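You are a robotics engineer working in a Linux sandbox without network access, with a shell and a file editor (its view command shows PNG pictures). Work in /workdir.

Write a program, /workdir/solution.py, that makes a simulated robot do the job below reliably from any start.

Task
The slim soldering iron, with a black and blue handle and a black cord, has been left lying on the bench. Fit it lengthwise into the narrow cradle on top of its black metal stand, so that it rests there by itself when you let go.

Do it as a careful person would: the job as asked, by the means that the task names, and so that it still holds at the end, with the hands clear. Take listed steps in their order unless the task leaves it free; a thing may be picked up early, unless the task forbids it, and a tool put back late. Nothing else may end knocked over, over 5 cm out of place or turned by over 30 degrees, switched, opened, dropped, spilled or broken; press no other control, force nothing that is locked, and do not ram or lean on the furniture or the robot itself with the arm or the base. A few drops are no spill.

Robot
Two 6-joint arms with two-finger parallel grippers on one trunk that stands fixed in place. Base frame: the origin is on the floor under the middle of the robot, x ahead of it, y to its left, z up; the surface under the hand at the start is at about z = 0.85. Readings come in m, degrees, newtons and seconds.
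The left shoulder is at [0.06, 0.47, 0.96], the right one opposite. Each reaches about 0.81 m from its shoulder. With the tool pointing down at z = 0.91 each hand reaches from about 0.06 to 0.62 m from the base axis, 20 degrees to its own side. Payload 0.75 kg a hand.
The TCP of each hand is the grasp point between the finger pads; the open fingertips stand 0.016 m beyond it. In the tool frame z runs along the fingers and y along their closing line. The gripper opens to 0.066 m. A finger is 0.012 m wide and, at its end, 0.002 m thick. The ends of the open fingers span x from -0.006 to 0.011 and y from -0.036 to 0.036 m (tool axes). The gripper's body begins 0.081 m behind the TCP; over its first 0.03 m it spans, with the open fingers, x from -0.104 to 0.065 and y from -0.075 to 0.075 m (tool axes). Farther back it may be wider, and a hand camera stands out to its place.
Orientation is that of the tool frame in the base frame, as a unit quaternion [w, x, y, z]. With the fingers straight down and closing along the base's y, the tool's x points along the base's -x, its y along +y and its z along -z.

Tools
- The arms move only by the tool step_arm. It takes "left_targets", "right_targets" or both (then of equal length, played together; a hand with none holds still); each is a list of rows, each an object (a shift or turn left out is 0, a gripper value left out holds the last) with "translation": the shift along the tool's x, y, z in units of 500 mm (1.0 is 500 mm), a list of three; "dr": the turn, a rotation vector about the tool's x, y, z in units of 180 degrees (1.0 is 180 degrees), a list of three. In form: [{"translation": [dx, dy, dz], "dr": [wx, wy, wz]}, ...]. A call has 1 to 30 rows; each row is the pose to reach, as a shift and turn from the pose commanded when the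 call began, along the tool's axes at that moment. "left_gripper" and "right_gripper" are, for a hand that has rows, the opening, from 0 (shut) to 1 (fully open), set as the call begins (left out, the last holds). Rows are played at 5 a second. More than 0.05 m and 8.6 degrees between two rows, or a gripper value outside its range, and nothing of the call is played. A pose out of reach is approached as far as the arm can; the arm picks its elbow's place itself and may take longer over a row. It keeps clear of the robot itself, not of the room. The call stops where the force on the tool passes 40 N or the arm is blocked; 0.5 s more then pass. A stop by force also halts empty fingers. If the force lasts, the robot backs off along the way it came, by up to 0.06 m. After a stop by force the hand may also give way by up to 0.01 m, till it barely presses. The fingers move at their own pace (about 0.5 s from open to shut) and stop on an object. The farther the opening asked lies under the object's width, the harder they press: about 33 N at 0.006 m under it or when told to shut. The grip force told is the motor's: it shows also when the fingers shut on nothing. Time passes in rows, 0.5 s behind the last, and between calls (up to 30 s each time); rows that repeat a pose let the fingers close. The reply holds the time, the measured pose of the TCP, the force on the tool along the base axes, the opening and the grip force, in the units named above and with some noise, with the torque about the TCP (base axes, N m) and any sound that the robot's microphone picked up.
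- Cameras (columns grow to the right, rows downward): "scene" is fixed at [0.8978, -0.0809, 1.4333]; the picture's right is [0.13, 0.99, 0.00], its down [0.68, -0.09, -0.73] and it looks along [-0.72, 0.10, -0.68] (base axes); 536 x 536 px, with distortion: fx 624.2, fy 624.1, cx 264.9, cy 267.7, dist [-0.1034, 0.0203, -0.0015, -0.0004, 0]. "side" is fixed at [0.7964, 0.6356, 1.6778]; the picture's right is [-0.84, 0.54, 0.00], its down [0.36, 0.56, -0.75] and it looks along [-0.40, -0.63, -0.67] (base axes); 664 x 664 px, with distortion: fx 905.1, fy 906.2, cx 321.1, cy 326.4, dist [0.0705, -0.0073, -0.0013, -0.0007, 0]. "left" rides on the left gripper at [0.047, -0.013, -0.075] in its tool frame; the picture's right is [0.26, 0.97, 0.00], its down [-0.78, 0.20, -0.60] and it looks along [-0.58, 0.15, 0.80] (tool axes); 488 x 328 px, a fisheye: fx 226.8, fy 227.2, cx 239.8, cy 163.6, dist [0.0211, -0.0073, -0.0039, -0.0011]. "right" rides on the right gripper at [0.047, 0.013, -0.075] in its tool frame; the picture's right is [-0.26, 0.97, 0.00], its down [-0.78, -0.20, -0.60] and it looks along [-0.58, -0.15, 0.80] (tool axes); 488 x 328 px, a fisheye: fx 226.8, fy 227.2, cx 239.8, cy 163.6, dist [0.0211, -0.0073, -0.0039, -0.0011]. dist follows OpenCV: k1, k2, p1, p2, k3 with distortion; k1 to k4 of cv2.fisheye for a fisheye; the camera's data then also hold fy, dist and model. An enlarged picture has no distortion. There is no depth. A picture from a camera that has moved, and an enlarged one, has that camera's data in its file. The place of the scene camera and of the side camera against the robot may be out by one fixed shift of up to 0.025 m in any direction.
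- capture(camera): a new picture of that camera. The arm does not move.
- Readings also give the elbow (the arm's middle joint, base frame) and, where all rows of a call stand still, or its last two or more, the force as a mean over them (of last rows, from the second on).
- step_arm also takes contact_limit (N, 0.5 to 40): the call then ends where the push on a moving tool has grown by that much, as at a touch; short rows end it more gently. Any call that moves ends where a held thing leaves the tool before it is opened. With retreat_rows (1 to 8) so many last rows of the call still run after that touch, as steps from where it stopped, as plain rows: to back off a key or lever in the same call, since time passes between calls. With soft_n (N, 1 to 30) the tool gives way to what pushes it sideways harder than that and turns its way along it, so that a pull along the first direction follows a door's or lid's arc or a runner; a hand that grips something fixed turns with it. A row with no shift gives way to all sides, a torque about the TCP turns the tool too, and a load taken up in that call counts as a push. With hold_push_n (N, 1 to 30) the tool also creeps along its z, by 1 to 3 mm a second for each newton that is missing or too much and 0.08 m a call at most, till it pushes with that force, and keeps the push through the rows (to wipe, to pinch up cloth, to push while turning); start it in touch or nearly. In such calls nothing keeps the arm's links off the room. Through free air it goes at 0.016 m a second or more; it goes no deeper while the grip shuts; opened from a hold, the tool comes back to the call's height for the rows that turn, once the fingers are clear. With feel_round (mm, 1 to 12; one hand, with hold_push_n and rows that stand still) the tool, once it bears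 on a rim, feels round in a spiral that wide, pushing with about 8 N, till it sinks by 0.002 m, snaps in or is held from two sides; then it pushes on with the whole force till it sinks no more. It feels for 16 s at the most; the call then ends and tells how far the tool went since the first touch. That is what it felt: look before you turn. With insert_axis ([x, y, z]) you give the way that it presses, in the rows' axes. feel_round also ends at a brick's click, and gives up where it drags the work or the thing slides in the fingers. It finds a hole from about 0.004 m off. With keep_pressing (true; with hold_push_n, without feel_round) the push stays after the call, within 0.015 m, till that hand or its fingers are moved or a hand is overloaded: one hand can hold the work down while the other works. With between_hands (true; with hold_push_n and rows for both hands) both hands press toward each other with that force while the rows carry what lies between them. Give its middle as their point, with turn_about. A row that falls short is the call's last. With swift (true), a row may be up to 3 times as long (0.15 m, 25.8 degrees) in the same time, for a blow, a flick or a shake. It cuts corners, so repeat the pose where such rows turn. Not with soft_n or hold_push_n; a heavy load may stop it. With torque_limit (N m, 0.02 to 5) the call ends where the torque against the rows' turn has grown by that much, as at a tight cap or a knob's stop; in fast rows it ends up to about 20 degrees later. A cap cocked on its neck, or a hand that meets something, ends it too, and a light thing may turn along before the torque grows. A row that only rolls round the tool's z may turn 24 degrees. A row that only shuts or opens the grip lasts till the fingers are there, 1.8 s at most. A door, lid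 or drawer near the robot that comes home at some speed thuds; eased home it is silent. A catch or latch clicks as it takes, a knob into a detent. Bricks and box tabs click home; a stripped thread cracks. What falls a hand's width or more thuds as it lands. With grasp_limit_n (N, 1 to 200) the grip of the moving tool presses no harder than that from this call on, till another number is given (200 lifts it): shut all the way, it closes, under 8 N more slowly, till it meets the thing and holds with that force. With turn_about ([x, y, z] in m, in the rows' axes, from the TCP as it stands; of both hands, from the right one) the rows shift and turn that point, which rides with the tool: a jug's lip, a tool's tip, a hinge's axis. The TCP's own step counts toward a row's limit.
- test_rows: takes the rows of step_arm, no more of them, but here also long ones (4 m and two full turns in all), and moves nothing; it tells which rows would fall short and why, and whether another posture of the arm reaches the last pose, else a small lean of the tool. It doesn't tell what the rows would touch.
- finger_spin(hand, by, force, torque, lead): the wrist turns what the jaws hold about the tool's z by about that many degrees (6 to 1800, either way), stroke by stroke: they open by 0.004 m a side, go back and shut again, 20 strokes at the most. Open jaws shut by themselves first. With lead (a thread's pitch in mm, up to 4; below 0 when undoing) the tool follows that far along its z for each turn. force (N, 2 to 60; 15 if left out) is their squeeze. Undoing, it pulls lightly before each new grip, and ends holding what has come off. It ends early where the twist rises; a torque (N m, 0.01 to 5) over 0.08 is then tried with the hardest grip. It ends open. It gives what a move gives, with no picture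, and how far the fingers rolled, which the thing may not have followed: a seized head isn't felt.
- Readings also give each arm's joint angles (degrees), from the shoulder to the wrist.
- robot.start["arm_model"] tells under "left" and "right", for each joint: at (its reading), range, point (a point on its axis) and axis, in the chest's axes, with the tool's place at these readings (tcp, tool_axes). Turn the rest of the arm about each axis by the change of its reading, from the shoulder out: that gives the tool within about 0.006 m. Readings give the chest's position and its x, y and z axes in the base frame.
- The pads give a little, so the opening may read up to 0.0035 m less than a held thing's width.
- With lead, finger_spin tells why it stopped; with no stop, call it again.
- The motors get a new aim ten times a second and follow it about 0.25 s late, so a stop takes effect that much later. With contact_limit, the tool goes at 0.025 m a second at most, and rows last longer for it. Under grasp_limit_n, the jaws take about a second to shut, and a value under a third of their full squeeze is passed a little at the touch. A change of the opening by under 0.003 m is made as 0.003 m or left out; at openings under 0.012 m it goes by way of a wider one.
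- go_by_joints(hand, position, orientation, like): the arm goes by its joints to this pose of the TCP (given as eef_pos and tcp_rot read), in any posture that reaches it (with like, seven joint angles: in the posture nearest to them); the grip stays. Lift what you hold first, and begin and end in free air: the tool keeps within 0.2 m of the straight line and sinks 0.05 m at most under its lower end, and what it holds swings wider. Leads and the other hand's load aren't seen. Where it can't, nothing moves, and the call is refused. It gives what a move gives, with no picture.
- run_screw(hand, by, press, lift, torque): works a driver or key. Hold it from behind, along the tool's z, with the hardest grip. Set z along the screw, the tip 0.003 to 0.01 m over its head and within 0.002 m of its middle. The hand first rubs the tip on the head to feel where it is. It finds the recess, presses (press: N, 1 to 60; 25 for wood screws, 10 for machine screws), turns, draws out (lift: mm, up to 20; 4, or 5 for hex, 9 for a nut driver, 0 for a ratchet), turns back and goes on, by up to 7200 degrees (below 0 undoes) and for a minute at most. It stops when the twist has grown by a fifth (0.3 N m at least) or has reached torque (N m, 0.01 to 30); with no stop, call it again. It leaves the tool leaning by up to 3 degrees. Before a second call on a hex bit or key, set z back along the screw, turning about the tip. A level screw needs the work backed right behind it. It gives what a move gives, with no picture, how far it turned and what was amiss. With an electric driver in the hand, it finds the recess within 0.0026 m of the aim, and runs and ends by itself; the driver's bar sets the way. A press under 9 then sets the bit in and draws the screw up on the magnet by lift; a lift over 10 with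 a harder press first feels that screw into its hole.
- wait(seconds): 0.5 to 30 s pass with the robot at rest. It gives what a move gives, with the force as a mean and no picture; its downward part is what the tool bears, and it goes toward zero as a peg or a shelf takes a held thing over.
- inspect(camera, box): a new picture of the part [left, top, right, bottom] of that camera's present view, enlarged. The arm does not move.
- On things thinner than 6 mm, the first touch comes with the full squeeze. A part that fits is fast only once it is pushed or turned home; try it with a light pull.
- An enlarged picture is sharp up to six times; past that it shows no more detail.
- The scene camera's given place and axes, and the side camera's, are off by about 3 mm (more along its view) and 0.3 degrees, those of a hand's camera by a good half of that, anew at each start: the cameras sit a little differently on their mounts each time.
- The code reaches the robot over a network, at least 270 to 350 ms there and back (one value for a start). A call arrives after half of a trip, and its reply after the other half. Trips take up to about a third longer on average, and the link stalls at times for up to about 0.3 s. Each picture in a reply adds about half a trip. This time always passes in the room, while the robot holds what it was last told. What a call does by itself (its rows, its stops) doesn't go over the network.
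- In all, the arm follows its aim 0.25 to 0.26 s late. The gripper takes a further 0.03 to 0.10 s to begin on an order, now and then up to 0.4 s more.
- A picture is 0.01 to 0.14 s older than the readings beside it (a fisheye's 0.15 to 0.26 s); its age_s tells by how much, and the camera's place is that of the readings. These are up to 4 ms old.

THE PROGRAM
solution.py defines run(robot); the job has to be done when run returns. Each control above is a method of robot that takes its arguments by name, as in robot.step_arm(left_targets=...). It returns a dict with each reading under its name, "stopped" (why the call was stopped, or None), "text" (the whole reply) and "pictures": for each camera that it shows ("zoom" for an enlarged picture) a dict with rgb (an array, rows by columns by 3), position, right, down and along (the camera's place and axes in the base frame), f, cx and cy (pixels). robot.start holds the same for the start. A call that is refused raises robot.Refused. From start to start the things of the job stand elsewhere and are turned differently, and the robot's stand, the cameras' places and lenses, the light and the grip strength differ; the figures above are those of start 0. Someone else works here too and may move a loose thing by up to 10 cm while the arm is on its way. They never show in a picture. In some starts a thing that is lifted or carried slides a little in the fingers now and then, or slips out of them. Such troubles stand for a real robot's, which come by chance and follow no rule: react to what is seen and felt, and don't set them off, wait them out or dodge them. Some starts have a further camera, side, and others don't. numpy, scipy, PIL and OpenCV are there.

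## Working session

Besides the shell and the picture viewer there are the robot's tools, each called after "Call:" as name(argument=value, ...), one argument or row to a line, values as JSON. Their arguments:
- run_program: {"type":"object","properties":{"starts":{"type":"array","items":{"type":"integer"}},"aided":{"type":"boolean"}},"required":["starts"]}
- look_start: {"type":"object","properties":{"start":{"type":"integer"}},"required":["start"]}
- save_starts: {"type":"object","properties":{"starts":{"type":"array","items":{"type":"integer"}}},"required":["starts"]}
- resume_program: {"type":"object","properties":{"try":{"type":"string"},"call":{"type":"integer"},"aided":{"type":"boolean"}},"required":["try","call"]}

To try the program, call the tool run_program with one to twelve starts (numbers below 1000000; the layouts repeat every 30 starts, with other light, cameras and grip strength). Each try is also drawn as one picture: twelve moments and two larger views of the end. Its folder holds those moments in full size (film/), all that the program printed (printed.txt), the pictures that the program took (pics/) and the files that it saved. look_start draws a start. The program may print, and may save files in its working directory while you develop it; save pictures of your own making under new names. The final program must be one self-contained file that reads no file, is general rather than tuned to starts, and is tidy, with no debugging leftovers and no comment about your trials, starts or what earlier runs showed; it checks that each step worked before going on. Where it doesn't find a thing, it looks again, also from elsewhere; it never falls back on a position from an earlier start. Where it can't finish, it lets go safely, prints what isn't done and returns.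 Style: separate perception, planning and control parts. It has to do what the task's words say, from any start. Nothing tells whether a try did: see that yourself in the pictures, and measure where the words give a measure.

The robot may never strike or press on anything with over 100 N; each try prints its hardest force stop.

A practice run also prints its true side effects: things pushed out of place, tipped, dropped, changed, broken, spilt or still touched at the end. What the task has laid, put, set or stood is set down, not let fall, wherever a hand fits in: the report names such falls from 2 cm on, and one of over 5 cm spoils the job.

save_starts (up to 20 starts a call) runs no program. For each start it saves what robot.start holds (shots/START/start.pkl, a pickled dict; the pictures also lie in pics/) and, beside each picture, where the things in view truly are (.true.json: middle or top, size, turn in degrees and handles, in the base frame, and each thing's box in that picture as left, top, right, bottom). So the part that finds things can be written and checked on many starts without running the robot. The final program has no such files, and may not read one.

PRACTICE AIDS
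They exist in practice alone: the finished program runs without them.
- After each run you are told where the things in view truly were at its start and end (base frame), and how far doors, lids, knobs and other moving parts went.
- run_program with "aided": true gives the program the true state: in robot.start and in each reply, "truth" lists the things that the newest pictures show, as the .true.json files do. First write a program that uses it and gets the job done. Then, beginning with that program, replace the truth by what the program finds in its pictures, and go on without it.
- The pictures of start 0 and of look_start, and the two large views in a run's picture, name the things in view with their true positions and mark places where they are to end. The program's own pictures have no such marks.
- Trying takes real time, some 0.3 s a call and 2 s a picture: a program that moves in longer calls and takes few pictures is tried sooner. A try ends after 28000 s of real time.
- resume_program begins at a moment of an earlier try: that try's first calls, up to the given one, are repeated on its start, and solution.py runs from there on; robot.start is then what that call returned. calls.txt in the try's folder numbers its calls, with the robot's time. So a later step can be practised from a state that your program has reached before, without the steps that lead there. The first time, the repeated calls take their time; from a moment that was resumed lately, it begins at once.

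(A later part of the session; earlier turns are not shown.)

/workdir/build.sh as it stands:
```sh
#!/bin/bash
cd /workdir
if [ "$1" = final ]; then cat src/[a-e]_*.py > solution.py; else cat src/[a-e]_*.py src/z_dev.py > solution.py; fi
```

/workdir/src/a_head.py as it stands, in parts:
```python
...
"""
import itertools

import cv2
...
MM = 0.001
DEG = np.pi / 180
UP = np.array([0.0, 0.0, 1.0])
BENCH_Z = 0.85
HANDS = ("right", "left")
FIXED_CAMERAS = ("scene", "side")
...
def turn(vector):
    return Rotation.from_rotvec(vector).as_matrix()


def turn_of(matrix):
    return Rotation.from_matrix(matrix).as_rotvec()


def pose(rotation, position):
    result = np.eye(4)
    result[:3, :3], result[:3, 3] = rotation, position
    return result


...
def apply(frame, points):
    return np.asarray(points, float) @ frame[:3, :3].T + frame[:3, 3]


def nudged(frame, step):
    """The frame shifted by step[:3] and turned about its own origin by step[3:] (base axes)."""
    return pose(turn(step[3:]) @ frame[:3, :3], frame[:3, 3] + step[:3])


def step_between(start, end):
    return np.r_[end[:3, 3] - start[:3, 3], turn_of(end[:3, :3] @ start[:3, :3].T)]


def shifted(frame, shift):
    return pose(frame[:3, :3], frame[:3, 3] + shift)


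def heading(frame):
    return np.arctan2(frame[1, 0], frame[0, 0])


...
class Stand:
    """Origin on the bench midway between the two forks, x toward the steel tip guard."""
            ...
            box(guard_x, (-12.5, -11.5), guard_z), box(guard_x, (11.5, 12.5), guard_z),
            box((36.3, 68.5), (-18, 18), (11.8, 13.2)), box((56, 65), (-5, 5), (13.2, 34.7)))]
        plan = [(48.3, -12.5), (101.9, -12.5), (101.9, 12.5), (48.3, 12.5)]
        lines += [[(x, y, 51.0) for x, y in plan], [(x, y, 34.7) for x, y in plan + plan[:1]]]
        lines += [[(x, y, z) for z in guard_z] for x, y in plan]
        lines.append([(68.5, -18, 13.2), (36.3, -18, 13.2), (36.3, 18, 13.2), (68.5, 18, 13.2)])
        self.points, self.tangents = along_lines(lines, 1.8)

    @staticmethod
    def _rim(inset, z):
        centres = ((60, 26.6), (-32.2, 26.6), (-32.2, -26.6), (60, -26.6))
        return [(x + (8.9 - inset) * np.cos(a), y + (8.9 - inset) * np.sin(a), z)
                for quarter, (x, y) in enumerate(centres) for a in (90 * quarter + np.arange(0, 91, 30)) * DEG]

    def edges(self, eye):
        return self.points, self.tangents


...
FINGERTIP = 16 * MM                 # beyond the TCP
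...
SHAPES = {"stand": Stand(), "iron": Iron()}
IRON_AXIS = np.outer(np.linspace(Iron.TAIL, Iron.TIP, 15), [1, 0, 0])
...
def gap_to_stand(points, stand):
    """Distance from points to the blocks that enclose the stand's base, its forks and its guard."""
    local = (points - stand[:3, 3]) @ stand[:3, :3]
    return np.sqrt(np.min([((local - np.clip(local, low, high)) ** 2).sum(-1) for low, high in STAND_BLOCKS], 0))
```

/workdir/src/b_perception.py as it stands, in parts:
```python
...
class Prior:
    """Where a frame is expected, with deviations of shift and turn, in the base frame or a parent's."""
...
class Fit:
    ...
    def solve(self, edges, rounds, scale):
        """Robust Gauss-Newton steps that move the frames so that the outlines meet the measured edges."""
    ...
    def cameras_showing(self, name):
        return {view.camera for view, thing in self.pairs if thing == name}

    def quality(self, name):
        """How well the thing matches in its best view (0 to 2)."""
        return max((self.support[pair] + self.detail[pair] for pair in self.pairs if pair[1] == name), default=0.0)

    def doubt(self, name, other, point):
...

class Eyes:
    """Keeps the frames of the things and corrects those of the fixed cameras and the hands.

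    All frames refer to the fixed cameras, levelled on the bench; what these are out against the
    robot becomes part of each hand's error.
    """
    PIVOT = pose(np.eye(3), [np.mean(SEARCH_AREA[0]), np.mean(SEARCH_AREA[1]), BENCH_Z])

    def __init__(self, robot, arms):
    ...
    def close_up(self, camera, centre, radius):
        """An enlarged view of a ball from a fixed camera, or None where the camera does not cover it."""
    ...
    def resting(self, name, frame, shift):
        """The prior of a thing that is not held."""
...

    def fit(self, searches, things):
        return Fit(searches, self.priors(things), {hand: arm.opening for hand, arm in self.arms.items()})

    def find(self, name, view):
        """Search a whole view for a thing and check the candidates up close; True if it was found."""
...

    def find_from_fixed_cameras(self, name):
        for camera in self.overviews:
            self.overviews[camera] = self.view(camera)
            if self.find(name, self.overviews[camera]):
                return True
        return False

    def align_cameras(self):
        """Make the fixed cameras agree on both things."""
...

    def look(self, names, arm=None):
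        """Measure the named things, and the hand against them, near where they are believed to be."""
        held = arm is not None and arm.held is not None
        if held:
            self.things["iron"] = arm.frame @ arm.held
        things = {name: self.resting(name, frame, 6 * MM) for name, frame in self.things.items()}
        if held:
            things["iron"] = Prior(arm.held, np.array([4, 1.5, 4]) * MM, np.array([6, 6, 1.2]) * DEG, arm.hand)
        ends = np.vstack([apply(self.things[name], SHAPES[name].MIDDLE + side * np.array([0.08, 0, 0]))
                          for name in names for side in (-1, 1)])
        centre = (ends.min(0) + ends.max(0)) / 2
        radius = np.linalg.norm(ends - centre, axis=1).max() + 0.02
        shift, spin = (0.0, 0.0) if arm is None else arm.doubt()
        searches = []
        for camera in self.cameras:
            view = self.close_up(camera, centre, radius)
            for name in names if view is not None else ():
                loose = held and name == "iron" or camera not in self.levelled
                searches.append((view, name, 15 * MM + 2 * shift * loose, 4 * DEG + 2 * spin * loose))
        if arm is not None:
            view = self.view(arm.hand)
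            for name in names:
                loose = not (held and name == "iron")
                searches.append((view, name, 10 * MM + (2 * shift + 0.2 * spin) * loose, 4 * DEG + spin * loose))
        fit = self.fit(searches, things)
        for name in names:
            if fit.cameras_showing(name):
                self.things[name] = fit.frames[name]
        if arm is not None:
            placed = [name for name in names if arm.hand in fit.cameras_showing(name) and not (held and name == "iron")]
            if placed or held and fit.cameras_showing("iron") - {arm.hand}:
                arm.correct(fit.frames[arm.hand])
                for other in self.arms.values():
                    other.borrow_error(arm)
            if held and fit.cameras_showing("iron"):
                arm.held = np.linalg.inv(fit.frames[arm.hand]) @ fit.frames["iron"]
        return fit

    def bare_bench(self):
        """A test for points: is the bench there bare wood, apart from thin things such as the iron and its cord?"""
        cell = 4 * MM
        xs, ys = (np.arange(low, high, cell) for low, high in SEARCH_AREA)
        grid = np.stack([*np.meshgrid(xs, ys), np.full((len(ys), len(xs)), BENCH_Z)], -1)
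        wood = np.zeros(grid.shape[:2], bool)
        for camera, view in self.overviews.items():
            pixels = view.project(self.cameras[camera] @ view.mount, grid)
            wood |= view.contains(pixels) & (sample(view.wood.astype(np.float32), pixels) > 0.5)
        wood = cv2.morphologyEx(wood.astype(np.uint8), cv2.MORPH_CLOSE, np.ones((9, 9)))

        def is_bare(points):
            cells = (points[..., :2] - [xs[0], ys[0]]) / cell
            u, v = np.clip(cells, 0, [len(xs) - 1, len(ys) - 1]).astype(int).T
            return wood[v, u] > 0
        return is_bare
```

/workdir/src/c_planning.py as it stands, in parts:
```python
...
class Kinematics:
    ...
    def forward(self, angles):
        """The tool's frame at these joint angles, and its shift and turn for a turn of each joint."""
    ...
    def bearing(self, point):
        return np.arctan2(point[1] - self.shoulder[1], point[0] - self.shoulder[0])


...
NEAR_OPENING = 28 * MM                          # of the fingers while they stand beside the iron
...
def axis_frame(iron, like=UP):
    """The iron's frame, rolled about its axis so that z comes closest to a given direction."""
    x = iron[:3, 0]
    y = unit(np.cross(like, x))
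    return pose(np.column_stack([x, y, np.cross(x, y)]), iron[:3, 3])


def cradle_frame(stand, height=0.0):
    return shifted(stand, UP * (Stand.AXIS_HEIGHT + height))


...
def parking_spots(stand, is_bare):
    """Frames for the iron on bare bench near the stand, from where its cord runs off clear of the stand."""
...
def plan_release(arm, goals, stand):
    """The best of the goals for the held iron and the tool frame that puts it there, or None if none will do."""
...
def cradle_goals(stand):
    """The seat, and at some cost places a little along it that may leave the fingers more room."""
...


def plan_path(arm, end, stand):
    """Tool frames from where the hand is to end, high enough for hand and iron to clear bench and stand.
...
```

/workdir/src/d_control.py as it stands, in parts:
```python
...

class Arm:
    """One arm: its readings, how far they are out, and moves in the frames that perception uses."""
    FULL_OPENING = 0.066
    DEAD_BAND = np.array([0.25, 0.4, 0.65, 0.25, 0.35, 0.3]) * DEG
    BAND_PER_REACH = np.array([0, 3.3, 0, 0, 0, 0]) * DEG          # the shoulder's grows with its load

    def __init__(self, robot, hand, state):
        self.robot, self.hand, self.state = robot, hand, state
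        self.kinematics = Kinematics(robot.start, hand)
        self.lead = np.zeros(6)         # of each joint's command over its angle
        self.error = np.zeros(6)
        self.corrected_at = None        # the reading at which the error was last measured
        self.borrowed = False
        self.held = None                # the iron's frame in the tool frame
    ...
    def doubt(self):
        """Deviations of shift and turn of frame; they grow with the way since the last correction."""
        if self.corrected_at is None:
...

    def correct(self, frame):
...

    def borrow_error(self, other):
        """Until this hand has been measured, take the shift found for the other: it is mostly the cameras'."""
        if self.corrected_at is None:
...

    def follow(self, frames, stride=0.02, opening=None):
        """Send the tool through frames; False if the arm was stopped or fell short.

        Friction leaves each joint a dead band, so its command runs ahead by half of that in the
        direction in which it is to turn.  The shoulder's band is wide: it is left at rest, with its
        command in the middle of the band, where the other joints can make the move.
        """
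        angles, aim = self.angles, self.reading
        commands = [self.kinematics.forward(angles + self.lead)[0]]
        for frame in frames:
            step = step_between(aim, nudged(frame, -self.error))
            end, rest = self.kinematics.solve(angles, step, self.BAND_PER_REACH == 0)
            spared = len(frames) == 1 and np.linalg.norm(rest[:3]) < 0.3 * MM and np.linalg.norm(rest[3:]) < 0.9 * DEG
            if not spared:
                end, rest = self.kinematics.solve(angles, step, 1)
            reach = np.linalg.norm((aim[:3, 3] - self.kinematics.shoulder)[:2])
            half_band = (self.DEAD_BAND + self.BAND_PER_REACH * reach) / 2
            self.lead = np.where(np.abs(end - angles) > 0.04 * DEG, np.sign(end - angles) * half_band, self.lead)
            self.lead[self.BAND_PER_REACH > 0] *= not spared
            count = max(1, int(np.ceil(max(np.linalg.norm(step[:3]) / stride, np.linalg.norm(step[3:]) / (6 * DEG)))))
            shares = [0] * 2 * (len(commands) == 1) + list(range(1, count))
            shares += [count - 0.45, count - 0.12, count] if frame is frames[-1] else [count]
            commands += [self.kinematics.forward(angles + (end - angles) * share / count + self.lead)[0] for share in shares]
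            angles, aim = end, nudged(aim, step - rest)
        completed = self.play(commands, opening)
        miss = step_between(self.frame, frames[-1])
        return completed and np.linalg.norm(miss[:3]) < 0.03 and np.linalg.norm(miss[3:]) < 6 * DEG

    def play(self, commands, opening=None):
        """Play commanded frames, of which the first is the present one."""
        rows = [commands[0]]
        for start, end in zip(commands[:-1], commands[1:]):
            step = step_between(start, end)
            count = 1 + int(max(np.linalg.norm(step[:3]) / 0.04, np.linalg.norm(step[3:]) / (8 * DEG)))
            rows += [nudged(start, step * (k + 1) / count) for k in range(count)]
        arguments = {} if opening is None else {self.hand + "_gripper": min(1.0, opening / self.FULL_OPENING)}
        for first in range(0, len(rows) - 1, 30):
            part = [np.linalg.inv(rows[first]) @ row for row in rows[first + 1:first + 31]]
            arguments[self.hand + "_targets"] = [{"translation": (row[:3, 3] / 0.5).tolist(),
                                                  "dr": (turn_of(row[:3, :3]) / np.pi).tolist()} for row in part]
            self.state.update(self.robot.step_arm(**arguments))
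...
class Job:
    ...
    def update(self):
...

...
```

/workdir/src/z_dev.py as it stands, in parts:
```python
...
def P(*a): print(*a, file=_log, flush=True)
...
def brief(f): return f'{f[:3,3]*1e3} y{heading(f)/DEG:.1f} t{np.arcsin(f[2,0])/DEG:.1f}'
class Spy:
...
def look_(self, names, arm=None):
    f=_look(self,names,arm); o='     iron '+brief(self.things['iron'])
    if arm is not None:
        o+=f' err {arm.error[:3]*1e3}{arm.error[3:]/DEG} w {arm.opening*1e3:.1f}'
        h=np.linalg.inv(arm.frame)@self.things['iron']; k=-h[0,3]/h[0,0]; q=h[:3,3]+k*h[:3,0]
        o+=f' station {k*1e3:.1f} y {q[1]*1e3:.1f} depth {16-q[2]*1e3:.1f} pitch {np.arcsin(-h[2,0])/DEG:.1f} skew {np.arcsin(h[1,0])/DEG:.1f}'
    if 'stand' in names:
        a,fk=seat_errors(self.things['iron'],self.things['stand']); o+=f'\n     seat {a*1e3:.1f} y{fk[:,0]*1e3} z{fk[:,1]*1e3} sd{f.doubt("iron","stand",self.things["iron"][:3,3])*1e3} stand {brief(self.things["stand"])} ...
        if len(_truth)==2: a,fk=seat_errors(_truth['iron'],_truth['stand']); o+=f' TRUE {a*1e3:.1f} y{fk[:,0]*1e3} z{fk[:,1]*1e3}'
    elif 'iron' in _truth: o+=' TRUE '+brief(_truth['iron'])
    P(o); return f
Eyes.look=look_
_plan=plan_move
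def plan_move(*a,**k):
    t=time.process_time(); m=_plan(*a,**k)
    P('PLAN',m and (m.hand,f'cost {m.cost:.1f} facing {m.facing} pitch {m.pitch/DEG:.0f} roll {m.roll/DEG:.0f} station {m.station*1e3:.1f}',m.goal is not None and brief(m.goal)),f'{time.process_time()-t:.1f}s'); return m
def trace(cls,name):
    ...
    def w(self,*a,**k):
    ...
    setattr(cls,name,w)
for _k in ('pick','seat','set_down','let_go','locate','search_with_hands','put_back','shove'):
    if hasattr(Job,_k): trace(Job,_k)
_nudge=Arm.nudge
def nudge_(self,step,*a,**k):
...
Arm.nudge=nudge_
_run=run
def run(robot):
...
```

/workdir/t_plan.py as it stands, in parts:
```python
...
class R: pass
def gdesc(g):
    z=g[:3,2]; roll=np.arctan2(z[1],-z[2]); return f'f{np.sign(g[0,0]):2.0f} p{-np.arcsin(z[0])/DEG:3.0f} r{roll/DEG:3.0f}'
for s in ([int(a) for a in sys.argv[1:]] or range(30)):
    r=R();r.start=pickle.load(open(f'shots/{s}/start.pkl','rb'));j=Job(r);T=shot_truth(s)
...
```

```bash
cd /workdir; python3 - <<'E'
s=open('src/a_head.py').read()
s=s.replace("import itertools\n","import collections\nimport itertools\n")
open('src/a_head.py','w').write(s)

s=open('src/b_perception.py').read()
a=s.index('    def look(self'); b=s.index('    def bare_bench')
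s=s[:a]+'''    def look(self, names, arm=None):
        """Measure the named things, and the hand against them, near where they are believed to be."""
        held = arm is not None and arm.held is not None
        if held:
            self.things["iron"] = arm.frame @ arm.held
        searches = self.searches(names, arm)
        things = {name: self.resting(name, frame, 6 * MM) for name, frame in self.things.items()}
        if held:
            things["iron"] = self.gripped(arm, arm.held)
        fit = self.fit(searches, things)
        if held and (arm.hand not in fit.cameras_showing("iron") or fit.quality("iron", arm.hand) < 1.0):
            own = [search for search in searches if search[0].camera == arm.hand]
            trials = [self.fit(own, {**things, "iron": self.gripped(arm, guess)}) for guess in slipped(arm.held)]
            best = max([fit] + trials, key=lambda trial: trial.quality("iron", arm.hand))
            fit = self.fit(searches, {**things, "iron": self.gripped(arm, best.relative("iron", arm.hand))})
        for name in names:
            if fit.cameras_showing(name):
                self.things[name] = fit.frames[name]
        if arm is not None:
            placed = [name for name in names if arm.hand in fit.cameras_showing(name) and not (held and name == "iron")]
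            if placed or held and len(fit.cameras_showing("iron")) > 1:
                arm.correct(fit.frames[arm.hand])
                for other in self.arms.values():
                    other.borrow_error(arm)
            if held and fit.cameras_showing("iron"):
                arm.held = fit.relative("iron", arm.hand)
                self.things["iron"] = arm.frame @ arm.held
        return fit

    def searches(self, names, arm):
        """Take pictures of the named things; gives what to search for in each, and how widely."""
        held = arm is not None and arm.held is not None
        ends = np.vstack([apply(self.things[name], SHAPES[name].MIDDLE + side * np.array([0.08, 0, 0]))
                          for name in names for side in (-1, 1)])
        centre = (ends.min(0) + ends.max(0)) / 2
        radius = np.linalg.norm(ends - centre, axis=1).max() + 0.02
        shift, spin = (0.0, 0.0) if arm is None else arm.doubt()
        searches = []
        for camera in self.cameras:
            view = self.close_up(camera, centre, radius)
            for name in names if view is not None else ():
                loose = held and name == "iron"
                searches.append((view, name, 15 * MM + 2 * shift * loose, 4 * DEG + 2 * spin * loose))
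        if arm is not None:
            view = self.view(arm.hand)
            for name in names:
                loose = not (held and name == "iron")
                searches.append((view, name, 10 * MM + (2 * shift + 0.2 * spin) * loose, 4 * DEG + spin * loose))
        return searches

'''+s[b:]
s=s.replace('''    def fit(self, searches, things):''','''    @staticmethod
    def gripped(arm, held):
        """The prior of the iron between the fingers: it may slide along itself and pivot about the pads."""
        return Prior(held, np.array([4, 1.5, 4]) * MM, np.array([6, 6, 1.5]) * DEG, arm.hand)

    def fit(self, searches, things):''')
s=s.replace('''    def quality(self, name):
        """How well the thing matches in its best view (0 to 2)."""
        return max((self.support[pair] + self.detail[pair] for pair in self.pairs if pair[1] == name), default=0.0)
''','''    def quality(self, name, camera=None):
        """How well the thing matches in its best view, or in that camera's (0 to 2)."""
        return max((self.support[view, thing] + self.detail[view, thing] for view, thing in self.pairs
                    if thing == name and camera in (None, view.camera)), default=0.0)

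    def relative(self, name, other):
        return np.linalg.inv(self.frames[other]) @ self.frames[name]
''')
s=s.replace('''class Eyes:''','''def slipped(held):
    """Frames, in the tool frame, that the iron may have slid or swung to between the fingers."""
    pinch = pose(np.eye(3), [0, 0, FINGERTIP - 6 * MM])
    slid = [shifted(held, held[:3, 0] * along * MM) for along in (-24, -12, 12, 24)]
    return slid + [pinch @ pose(turn([0, angle * DEG, 0]), [0, 0, 0]) @ np.linalg.inv(pinch) @ held
                   for angle in (-40, -26, -13, 13, 26, 40)]


class Eyes:''')
open('src/b_perception.py','w').write(s)

s=open('src/d_control.py').read()
s=s.replace('''class Arm:
''','''class Setback(Exception):
    """A step did not work; the job goes on from a fresh look."""


class Arm:
''')
a=s.index('    def follow(self'); 
s=s[:a]+'''    def follow(self, frames, stride=0.02, opening=None):
        """Send the tool through frames.

        Friction leaves each joint a dead band, so its command runs ahead by half of that in the
        direction in which it is to turn.  The shoulder's band is wide: it is left at rest, with its
        command in the middle of the band, where the other joints can make the move.
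        """
        angles, aim = self.angles, self.reading
        commands = [self.kinematics.forward(angles + self.lead)[0]]
        for frame in frames:
            step = step_between(aim, nudged(frame, -self.error))
            end, rest = self.kinematics.solve(angles, step, ~self.SHOULDER)
            spared = len(frames) == 1 and np.linalg.norm(rest[:3]) < 0.3 * MM and np.linalg.norm(rest[3:]) < 0.7 * DEG
            if not spared:
                end, rest = self.kinematics.solve(angles, step, 1)
            reach = np.linalg.norm((aim[:3, 3] - self.kinematics.shoulder)[:2])
            half_band = (self.DEAD_BAND + self.SHOULDER * self.BAND_PER_REACH * reach) / 2
            self.lead = np.where(np.abs(end - angles) > 0.06 * DEG, np.sign(end - angles) * half_band, self.lead)
            self.lead[self.SHOULDER & spared] = 0
            count = max(1, int(np.ceil(max(np.linalg.norm(step[:3]) / stride, np.linalg.norm(step[3:]) / (6 * DEG)))))
            shares = [0] * 2 * (len(commands) == 1) + list(range(1, count))
            shares += [count - 0.45, count - 0.12, count] if frame is frames[-1] else [count]
            commands += [self.kinematics.forward(angles + (end - angles) * share / count + self.lead)[0] for share in shares]
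            angles, aim = end, nudged(aim, step - rest)
        self.play(commands, opening)
        miss = step_between(self.frame, frames[-1])
        if np.linalg.norm(miss[:3]) > 0.035 or np.linalg.norm(miss[3:]) > 8 * DEG:
            raise Setback(f"the {self.hand} hand fell short")

    def play(self, commands, opening=None):
        """Play commanded frames, of which the first is the present one."""
        rows = [commands[0]]
        for start, end in zip(commands[:-1], commands[1:]):
            step = step_between(start, end)
            count = 1 + int(max(np.linalg.norm(step[:3]) / 0.04, np.linalg.norm(step[3:]) / (8 * DEG)))
            rows += [nudged(start, step * (k + 1) / count) for k in range(count)]
        arguments = {} if opening is None else {self.hand + "_gripper": min(1.0, opening / self.FULL_OPENING)}
        for first in range(0, len(rows) - 1, 30):
            part = [np.linalg.inv(rows[first]) @ row for row in rows[first + 1:first + 31]]
            arguments[self.hand + "_targets"] = [{"translation": (row[:3, 3] / 0.5).tolist(),
                                                  "dr": (turn_of(row[:3, :3]) / np.pi).tolist()} for row in part]
            try:
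                self.state.update(self.robot.step_arm(**arguments))
            except self.robot.Refused as refusal:
                raise Setback(f"a move was refused ({refusal})") from refusal
            if self.state["stopped"]:
                self.lead = np.zeros(6)
                raise Setback(f"the {self.hand} hand was stopped ({self.state['stopped']})")

    def glide(self, frame, stride=0.006, opening=None):
        self.follow([frame], stride, opening)

    def settle(self, frame, tries=3):
        """Glide to a frame and correct what is left."""
        for _ in range(tries):
            step = step_between(self.frame, frame)
            if np.linalg.norm(step[:2]) < 1.0 * MM and abs(step[2]) < 3.5 * MM and np.linalg.norm(step[3:]) < 1.2 * DEG:
                break
            self.glide(frame)

    def lower(self, frame):
        """Come down to a frame at which the hand or its load touches, and press lightly."""
        self.glide(shifted(frame, -2 * MM * UP), 0.004)
        if self.frame[2, 3] > frame[2, 3] + 1.5 * MM:
            self.glide(shifted(self.frame, (frame[2, 3] - self.frame[2, 3] - 1 * MM) * UP), 0.004)

    def rise(self, height):
        """Go straight up; a command that pressed on something first has to come back from beneath it."""
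        goal = shifted(self.frame, height * UP)
        for _ in range(3):
            if self.frame[2, 3] < goal[2, 3] - 8 * MM:
                self.glide(goal, 0.007)

    def set_opening(self, opening):
        self.play([np.eye(4)] * 5, opening)

    def grips_iron(self):
        return 7.5 * MM < self.opening < 17.5 * MM


def seat_errors(iron, seat):
    """Where the iron's axis lies against its seat: along, and (sideways, up) at the front and the rear fork."""
    local = np.linalg.inv(seat) @ iron
    if local[0, 0] < 0.5:
        return np.inf, np.full((2, 2), np.inf)
    return local[0, 3], np.array([(local[:3, 3] + local[:3, 0] * (x - local[0, 3]) / local[0, 0])[1:]
                                  for x in (Stand.FORK_X, -Stand.FORK_X)])


def is_seated(iron, stand, play):
    """Whether the iron lies in both notches, no more than play above their floors."""
    along, forks = seat_errors(iron, cradle_frame(stand))
    return abs(along) < 5.5 * MM and np.abs(forks[:, 0]).max() < 3.5 * MM and np.abs(forks[:, 1]).max() < play


class Job:
    ROUNDS = 10
    LOOKOUTS = ((0.44, 0.12, 20), (0.34, 0.14, 0), (0.44, 0.30, 20))    # ahead, to the hand's side, lean in degrees

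    def __init__(self, robot):
        self.robot = robot
        state = dict(robot.start)
        self.arms = {hand: Arm(robot, hand, state) for hand in HANDS}
        self.eyes = Eyes(robot, self.arms)
        self.attempts = collections.Counter()
        self.pickup = None              # where the iron lay before it was last lifted

    @property
    def iron(self):
        return self.eyes.things["iron"]

    @property
    def stand(self):
        return self.eyes.things["stand"]

    def do(self):
        """Gives None when the iron rests in the cradle, else what is left undone."""
        for rounds_left in range(self.ROUNDS, -1, -1):
            for arm in self.arms.values():
                self.park(arm)
            missing = self.survey()
            if missing:
                return f"the {missing} was not found, so the iron is not in the cradle"
            if is_seated(self.iron, self.stand, 3 * MM):
                return None
            move = self.plan() if rounds_left else None
            if move is None:
                break
            try:
                self.carry_out(move)
            except Setback as setback:
                print(f"Starting over: {setback}.")
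                self.recover(move.arm)
        return "the iron could not be brought to rest in the cradle"

    def plan(self, busy=None):
        """The next move; a hand that is already at the iron is preferred."""
        extra = collections.Counter({(hand, final): 0.6 for hand in HANDS for final in (False, True)
                                     if busy is not None and hand != busy.hand})
        return plan_move(self.arms.values(), self.iron, self.stand, self.eyes.bare_bench(), self.attempts + extra)

    def survey(self):
        """Bring the places of stand and iron up to date; gives the name of one that cannot be found."""
        eyes, lost = self.eyes, False
        for name in ("stand", "iron"):
            if name in eyes.things and eyes.look(list(eyes.things)).cameras_showing(name):
                continue
            if not (eyes.find_from_fixed_cameras(name) or self.search_with_hands(name)):
                return name
            lost = True
        if lost:
            eyes.align_cameras()
        return None

    def search_with_hands(self, name):
        for (ahead, aside, lean), arm in itertools.product(self.LOOKOUTS, self.arms.values()):
            place = [ahead, aside * np.sign(arm.kinematics.shoulder[1]), BENCH_Z + 0.17]
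            with contextlib.suppress(Setback):
                self.travel(arm, pose(turn([0, -lean * DEG, 0]) @ FINGERS_DOWN, place), Arm.FULL_OPENING)
            found = self.eyes.find(name, self.eyes.view(arm.hand))
            self.park(arm)
            if found:
                return True
        return False

    def travel(self, arm, end, opening=None):
        path = plan_path(arm, end, self.eyes.things.get("stand"))
        arm.follow(path[:-2:2] + path[-2:], opening=opening)

    def park(self, arm):
        """Take the hand back beside its shoulder, out of the other hand's and the cameras' way."""
        shoulder = arm.kinematics.shoulder
        place = np.array([shoulder[0] + 0.22, shoulder[1] * 0.72, BENCH_Z + 0.2])
        for _ in range(3):
            if np.linalg.norm(arm.frame[:3, 3] - place) > 0.05:
                with contextlib.suppress(Setback):
                    self.travel(arm, pose(turn(UP * arm.kinematics.bearing(place)) @ FINGERS_DOWN, place))

    def carry_out(self, move):
        """Go to the iron, and plan anew there, since the first look tells how far the hand truly reaches."""
        arm = move.arm
        self.attempts[move.kind] += 0.3
        self.travel(arm, self.grasp_tool(move, 75 * MM), Arm.FULL_OPENING)
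        self.sight(arm, ["iron"])
        self.attempts[move.kind] -= 0.3
        move = self.plan(arm)
        if move is None or move.arm is not arm:
            return
        self.attempts[move.kind] += 0.6
        self.pick(move)
        if move.goal is None:
            self.seat(arm)
        else:
            self.set_down(arm, [move.goal])
        self.let_go(arm)

    def sight(self, arm, names):
        """Look at the things with the hand's camera and the fixed ones; the hand has to see the iron."""
        if arm.held is not None and not arm.grips_iron():
            raise Setback("the iron has left the fingers")
        fit = self.eyes.look(names, arm)
        if arm.hand not in fit.cameras_showing("iron"):
            raise Setback(f"the {arm.hand} hand does not see the iron where it should be")
        return fit

    def grasp_tool(self, move, back=0.0):
        tool = axis_frame(self.iron) @ move.grasp
        return shifted(tool, -back * tool[:3, 2])

    def pick(self, move):
        """Close in on the iron by sight, pinch it and lift it."""
        arm = move.arm
        if np.linalg.norm(step_between(arm.frame, self.grasp_tool(move))[3:]) > 15 * DEG:
            self.travel(arm, self.grasp_tool(move, 75 * MM))
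            self.sight(arm, ["iron"])
        arm.glide(self.grasp_tool(move, 42 * MM), 0.01, NEAR_OPENING)
        self.sight(arm, ["iron"])
        arm.settle(shifted(self.grasp_tool(move, 8 * MM), 14 * MM * UP))
        self.sight(arm, ["iron"])
        arm.settle(shifted(self.grasp_tool(move), 14 * MM * UP))
        arm.lower(self.grasp_tool(move))
        arm.set_opening(0.0)
        if not arm.grips_iron():
            raise Setback("the fingers did not close on the iron")
        self.pickup, arm.held = self.iron, np.linalg.inv(arm.frame) @ self.iron
        arm.rise(32 * MM)
        self.sight(arm, ["iron"])

    def release_plan(self, arm, goals):
        plan = plan_release(arm, goals, self.stand)
        if plan is None:
            raise Setback("the iron cannot be put there as it is held")
        return plan

    def set_down(self, arm, spots):
        """Lay the held iron on the bench at the easiest of some spots."""
        goal, tool = self.release_plan(arm, [(spot, np.linalg.norm(spot[:3, 3] - self.iron[:3, 3]) / 0.2) for spot in spots])
        self.travel(arm, shifted(tool, 30 * MM * UP))
        self.sight(arm, ["iron"])
        goal, tool = self.release_plan(arm, [(goal, 0.0)])
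        arm.settle(shifted(tool, 14 * MM * UP), 2)
        arm.lower(tool)

    def go_over_stand(self, arm):
        """Carry the iron over the cradle; if the stand is no longer there, find it again."""
        for _ in range(3):
            self.travel(arm, shifted(self.release_plan(arm, cradle_goals(self.stand))[1], 48 * MM * UP))
            if self.sight(arm, ["stand", "iron"]).cameras_showing("stand"):
                return
            if not self.eyes.find_from_fixed_cameras("stand"):
                arm.glide(shifted(arm.frame, (self.pickup - self.iron)[:3, 3] * [1, 1, 0]), 0.02)
                if not self.eyes.find_from_fixed_cameras("stand"):
                    break
        raise Setback("the stand is not where it was")

    def seat(self, arm):
        """Line the iron up over the notches by sight and lower it till it lies in both."""
        self.go_over_stand(arm)
        goal, tool = self.release_plan(arm, cradle_goals(self.stand))
        arm.settle(shifted(tool, 27 * MM * UP))
        pushes = 0
        for _ in range(12):
            if not self.sight(arm, ["stand", "iron"]).cameras_showing("stand"):
                raise Setback("the stand is not where it was")
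            goal = self.release_plan(arm, cradle_goals(self.stand))[0]
            tool = goal @ np.linalg.inv(axis_frame(self.iron)) @ arm.frame
            along, forks = seat_errors(self.iron, goal)
            height, aside = forks[:, 1].mean(), np.abs(forks[:, 0]).max()
            if is_seated(self.iron, self.stand, 2 * MM) and abs(along) < 3 * MM:
                return
            if height > 16 * MM:
                lined_up = aside < 1.5 * MM and abs(along) < 2.5 * MM and np.ptp(forks[:, 1]) < 2 * MM
                arm.glide(shifted(tool, (8 if lined_up else 25) * MM * UP), 0.004)
            elif pushes < 2 and aside < 3 * MM and abs(along) < 5 * MM:
                arm.glide(shifted(tool, -1.5 * MM * UP), 0.003)
                pushes += 1
            else:
                arm.rise(27 * MM - height)
                pushes = 0
        raise Setback("the iron does not go into the notches")

    def let_go(self, arm):
        """Open the fingers a little, lift them straight out and back away."""
        if arm.held is not None and arm.grips_iron():
            self.eyes.things["iron"] = arm.frame @ arm.held
        arm.held = None
        arm.set_opening(NEAR_OPENING)
        arm.rise(30 * MM)
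        arm.glide(shifted(arm.frame, -0.04 * arm.frame[:3, 2]), 0.012)

    def recover(self, arm):
        """After a setback: lay the iron down if it is still held, and free the hand."""
        if arm.held is not None and arm.grips_iron():
            try:
                self.put_back(arm)
            except Setback:
                with contextlib.suppress(Setback):
                    self.put_back_blind(arm)
        for _ in range(2):
            with contextlib.suppress(Setback):
                return self.let_go(arm)

    def put_back(self, arm):
        if gap_to_stand(apply(arm.frame @ arm.held, IRON_AXIS), self.stand).min() < 20 * MM:
            arm.rise(30 * MM)
        self.eyes.refresh_overviews()
        self.set_down(arm, list(parking_spots(self.stand, self.eyes.bare_bench())) + [self.pickup])

    def put_back_blind(self, arm):
        """Return the iron to where it was taken from, by the readings alone."""
        tool = self.release_plan(arm, [(axis_frame(self.pickup), 0.0)])[1]
        self.travel(arm, shifted(tool, 30 * MM * UP))
        arm.lower(tool)


def run(robot):
    problem = Job(robot).do()
    print("The iron rests in its cradle." if problem is None else f"Not done: {problem}.")
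'''
s=s.replace('''    BAND_PER_REACH = np.array([0, 3.55, 0, 0, 0, 0]) * DEG          # the shoulder's grows with its load
''','').replace('''    BAND_PER_REACH = np.array([0, 3.3, 0, 0, 0, 0]) * DEG          # the shoulder's grows with its load
''','''    SHOULDER = np.arange(6) == 1
    BAND_PER_REACH = 3.4 * DEG      # the shoulder's dead band grows with its load
''').replace("[0.25, 0.4, 0.65, 0.25, 0.35, 0.3]","[0.26, 0.4, 0.8, 0.27, 0.45, 0.33]")
open('src/d_control.py','w').write(s)

s=open('src/a_head.py').read()
s=s.replace("import collections\n","import collections\nimport contextlib\n").replace('HANDS = ("right"','FINGERS_DOWN = np.diag([-1.0, 1.0, -1.0])\nHANDS = ("right"')
open('src/a_head.py','w').write(s)
s=open('src/b_perception.py').read()
s=s.replace('''    def find_from_fixed_cameras(self, name):
        for camera in self.overviews:
            self.overviews[camera] = self.view(camera)
            if self.find(name, self.overviews[camera]):
                return True
        return False
''','''    def refresh_overviews(self):
        self.overviews = {camera: self.view(camera) for camera in self.overviews}

    def find_from_fixed_cameras(self, name):
        self.refresh_overviews()
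        return any(self.find(name, view) for view in self.overviews.values())
''')
open('src/b_perception.py','w').write(s)

s=open('src/z_dev.py').read()
s=s.replace("seat_errors(self.things['iron'],self.things['stand'])","seat_errors(self.things['iron'],cradle_frame(self.things['stand']))").replace("seat_errors(_truth['iron'],_truth['stand'])","seat_errors(_truth['iron'],cradle_frame(_truth['stand']))")
s=s.replace("""P('PLAN',m and (m.hand,f'cost {m.cost:.1f} facing {m.facing} pitch {m.pitch/DEG:.0f} roll {m.roll/DEG:.0f} station {m.station*1e3:.1f}',m.goal is not None and brief(m.goal))""","""P('PLAN',m and (m.arm.hand,f'cost {m.cost:.1f} {gdesc(m.grasp)}',m.goal is not None and brief(m.goal))""")
s=s.replace("_plan=plan_move","""def gdesc(g):
    z=g[:3,2]; roll=np.arctan2(z[1],-z[2]); return f'f{np.sign(g[0,0]):.0f} p{-np.arcsin(z[0])/DEG:.0f} r{roll/DEG:.0f}'
_plan=plan_move""")
a=s.index('_nudge=Arm.nudge'); b=s.index('_run=run')
s=s[:a]+'''_follow=Arm.follow
def follow_(self,frames,*a,**k):
    b=self.frame; w=step_between(b,frames[-1])
    try: _follow(self,frames,*a,**k)
    finally:
        d=step_between(frames[-1],self.frame)
        P(f'       {self.hand[0]} go{len(frames)} {w[:3]*1e3} {np.linalg.norm(w[3:])/DEG:.1f} off {d[:3]*1e3} {np.linalg.norm(d[3:])/DEG:.1f} F{np.round(self.state[self.hand+"_ft_force"]).astype(int)} el {self.state[self.hand+"_joint angles"][3]:.0f} wr {self.state[self.hand+"_joint angles"][6]:.0f}')
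Arm.follow=follow_
_si=Setback.__init__
def si_(self,*a): P('SETBACK',*a); _si(self,*a)
Setback.__init__=si_
'''+s[b:]
s=s.replace("('pick','seat','set_down','let_go','locate','search_with_hands','put_back','shove')","('pick','seat','set_down','let_go','survey','search_with_hands','put_back','put_back_blind','recover','do')")
s=s.replace("""TRUE {a*1e3:.1f} y{fk[:,0]*1e3} z{fk[:,1]*1e3}'""","""TRUE {a*1e3:.1f} y{fk[:,0]*1e3} z{(_truth["iron"][2,3]+_truth["iron"][2,0]*.016-.8933)*1e3:.1f} st{heading(_truth["stand"])/DEG:.0f}'""")
open('src/z_dev.py','w').write(s)
E
./build.sh; python3 -c "import solution"; rm -f log.txt
```

```text
(no output)
```

Call:
run_program(
  starts=[7,0],
  aided=true,
)

```text
start 7: the program ran to its end; ended at 185 s after 115 calls; force stops 0; side effects: none; picture: runs/010_start7/film.png
truly, at the start (base frame, m): soldering iron middle [0.449, 0.029, 0.859], turned -135.0 degrees; iron cradle top [0.48, -0.136, 0.886], turned -90.0 degrees; scrap tin middle [0.35, 0.3, 0.87], turned -90.0 degrees; iron stand middle [0.48, -0.167, 0.876], turned -90.0 degrees; new carbon filter middle [0.39, -0.438, 0.856], turned 0.0 degrees; reset button middle [0.615, 0.183, 0.867], slid to -0.0 (shut 0.0, open 0.002); probe cable middle [0.639, -0.278, 0.852]
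truly, at the end (base frame, m): soldering iron middle [0.485, -0.145, 0.895], turned -101.0 degrees; iron cradle top [0.487, -0.133, 0.886], turned -98.0 degrees; scrap tin middle [0.35, 0.3, 0.87], turned -90.0 degrees; new carbon filter middle [0.39, -0.438, 0.856], turned 0.0 degrees; iron stand middle [0.483, -0.163, 0.876], turned -98.0 degrees; probe cable middle [0.639, -0.278, 0.852]; reset button middle [0.615, 0.183, 0.867], slid to -0.0 (shut 0.0, open 0.002); pliers middle [0.631, -0.473, 0.858], turned 0.0 degrees; flux brush middle [0.648, -0.41, 0.86], turned 0.0 degrees; cross screwdriver middle [0.64, -0.525, 0.865], turned 0.0 degrees
truly, parts that move: reset button slides from 0 (shut) to 2 (open) mm: -0 at the start, -0 to -0 on the way, -0 at the end
The iron rests in its cradle.

start 0: the program ran to its end; ended at 357 s after 220 calls; force stops 0; side effects: none; picture: runs/010_start0/film.png
truly, at the start (base frame, m): soldering iron middle [0.511, 0.036, 0.859], turned -34.0 degrees; iron cradle top [0.48, -0.086, 0.886], turned -90.0 degrees; scrap tin middle [0.35, 0.35, 0.87], turned -90.0 degrees; iron stand middle [0.48, -0.117, 0.876], turned -90.0 degrees; reset button middle [0.615, 0.233, 0.867], slid to -0.0 (shut 0.0, open 0.002); new carbon filter middle [0.39, -0.388, 0.856], turned 0.0 degrees; iron cord middle [0.685, 0.162, 0.872]
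truly, at the end (base frame, m): soldering iron middle [0.424, -0.013, 0.858], turned -80.0 degrees; iron cradle top [0.48, -0.086, 0.886], turned -90.0 degrees; iron stand middle [0.48, -0.117, 0.876], turned -90.0 degrees; probe cable middle [0.639, -0.228, 0.852]; oscilloscope probe middle [0.726, -0.16, 0.855], turned 0.0 degrees; iron cord middle [0.684, 0.154, 0.871]; new carbon filter middle [0.39, -0.388, 0.856], turned 0.0 degrees; reset button middle [0.615, 0.233, 0.867], slid to -0.0 (shut 0.0, open 0.002); soldering mat middle [0.752, 0.021, 0.852], turned -90.0 degrees
truly, parts that move: reset button slides from 0 (shut) to 2 (open) mm: -0 at the start, -0 to -0 on the way, -0 at the end; board power switch slides from 0 (shut) to 5 (open) mm: 0 at the start, 0 to 0 on the way, 0 at the end
Starting over: the left hand fell short.
Starting over: the left hand fell short.
Starting over: the left hand fell short.
Starting over: the left hand fell short.
Starting over: the left hand fell short.
Starting over: the left hand fell short.
Starting over: the left hand fell short.
Starting over: the right hand fell short.
Starting over: the right hand fell short.
Starting over: the right hand fell short.
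Not done: the iron could not be brought to rest in the cradle.
```

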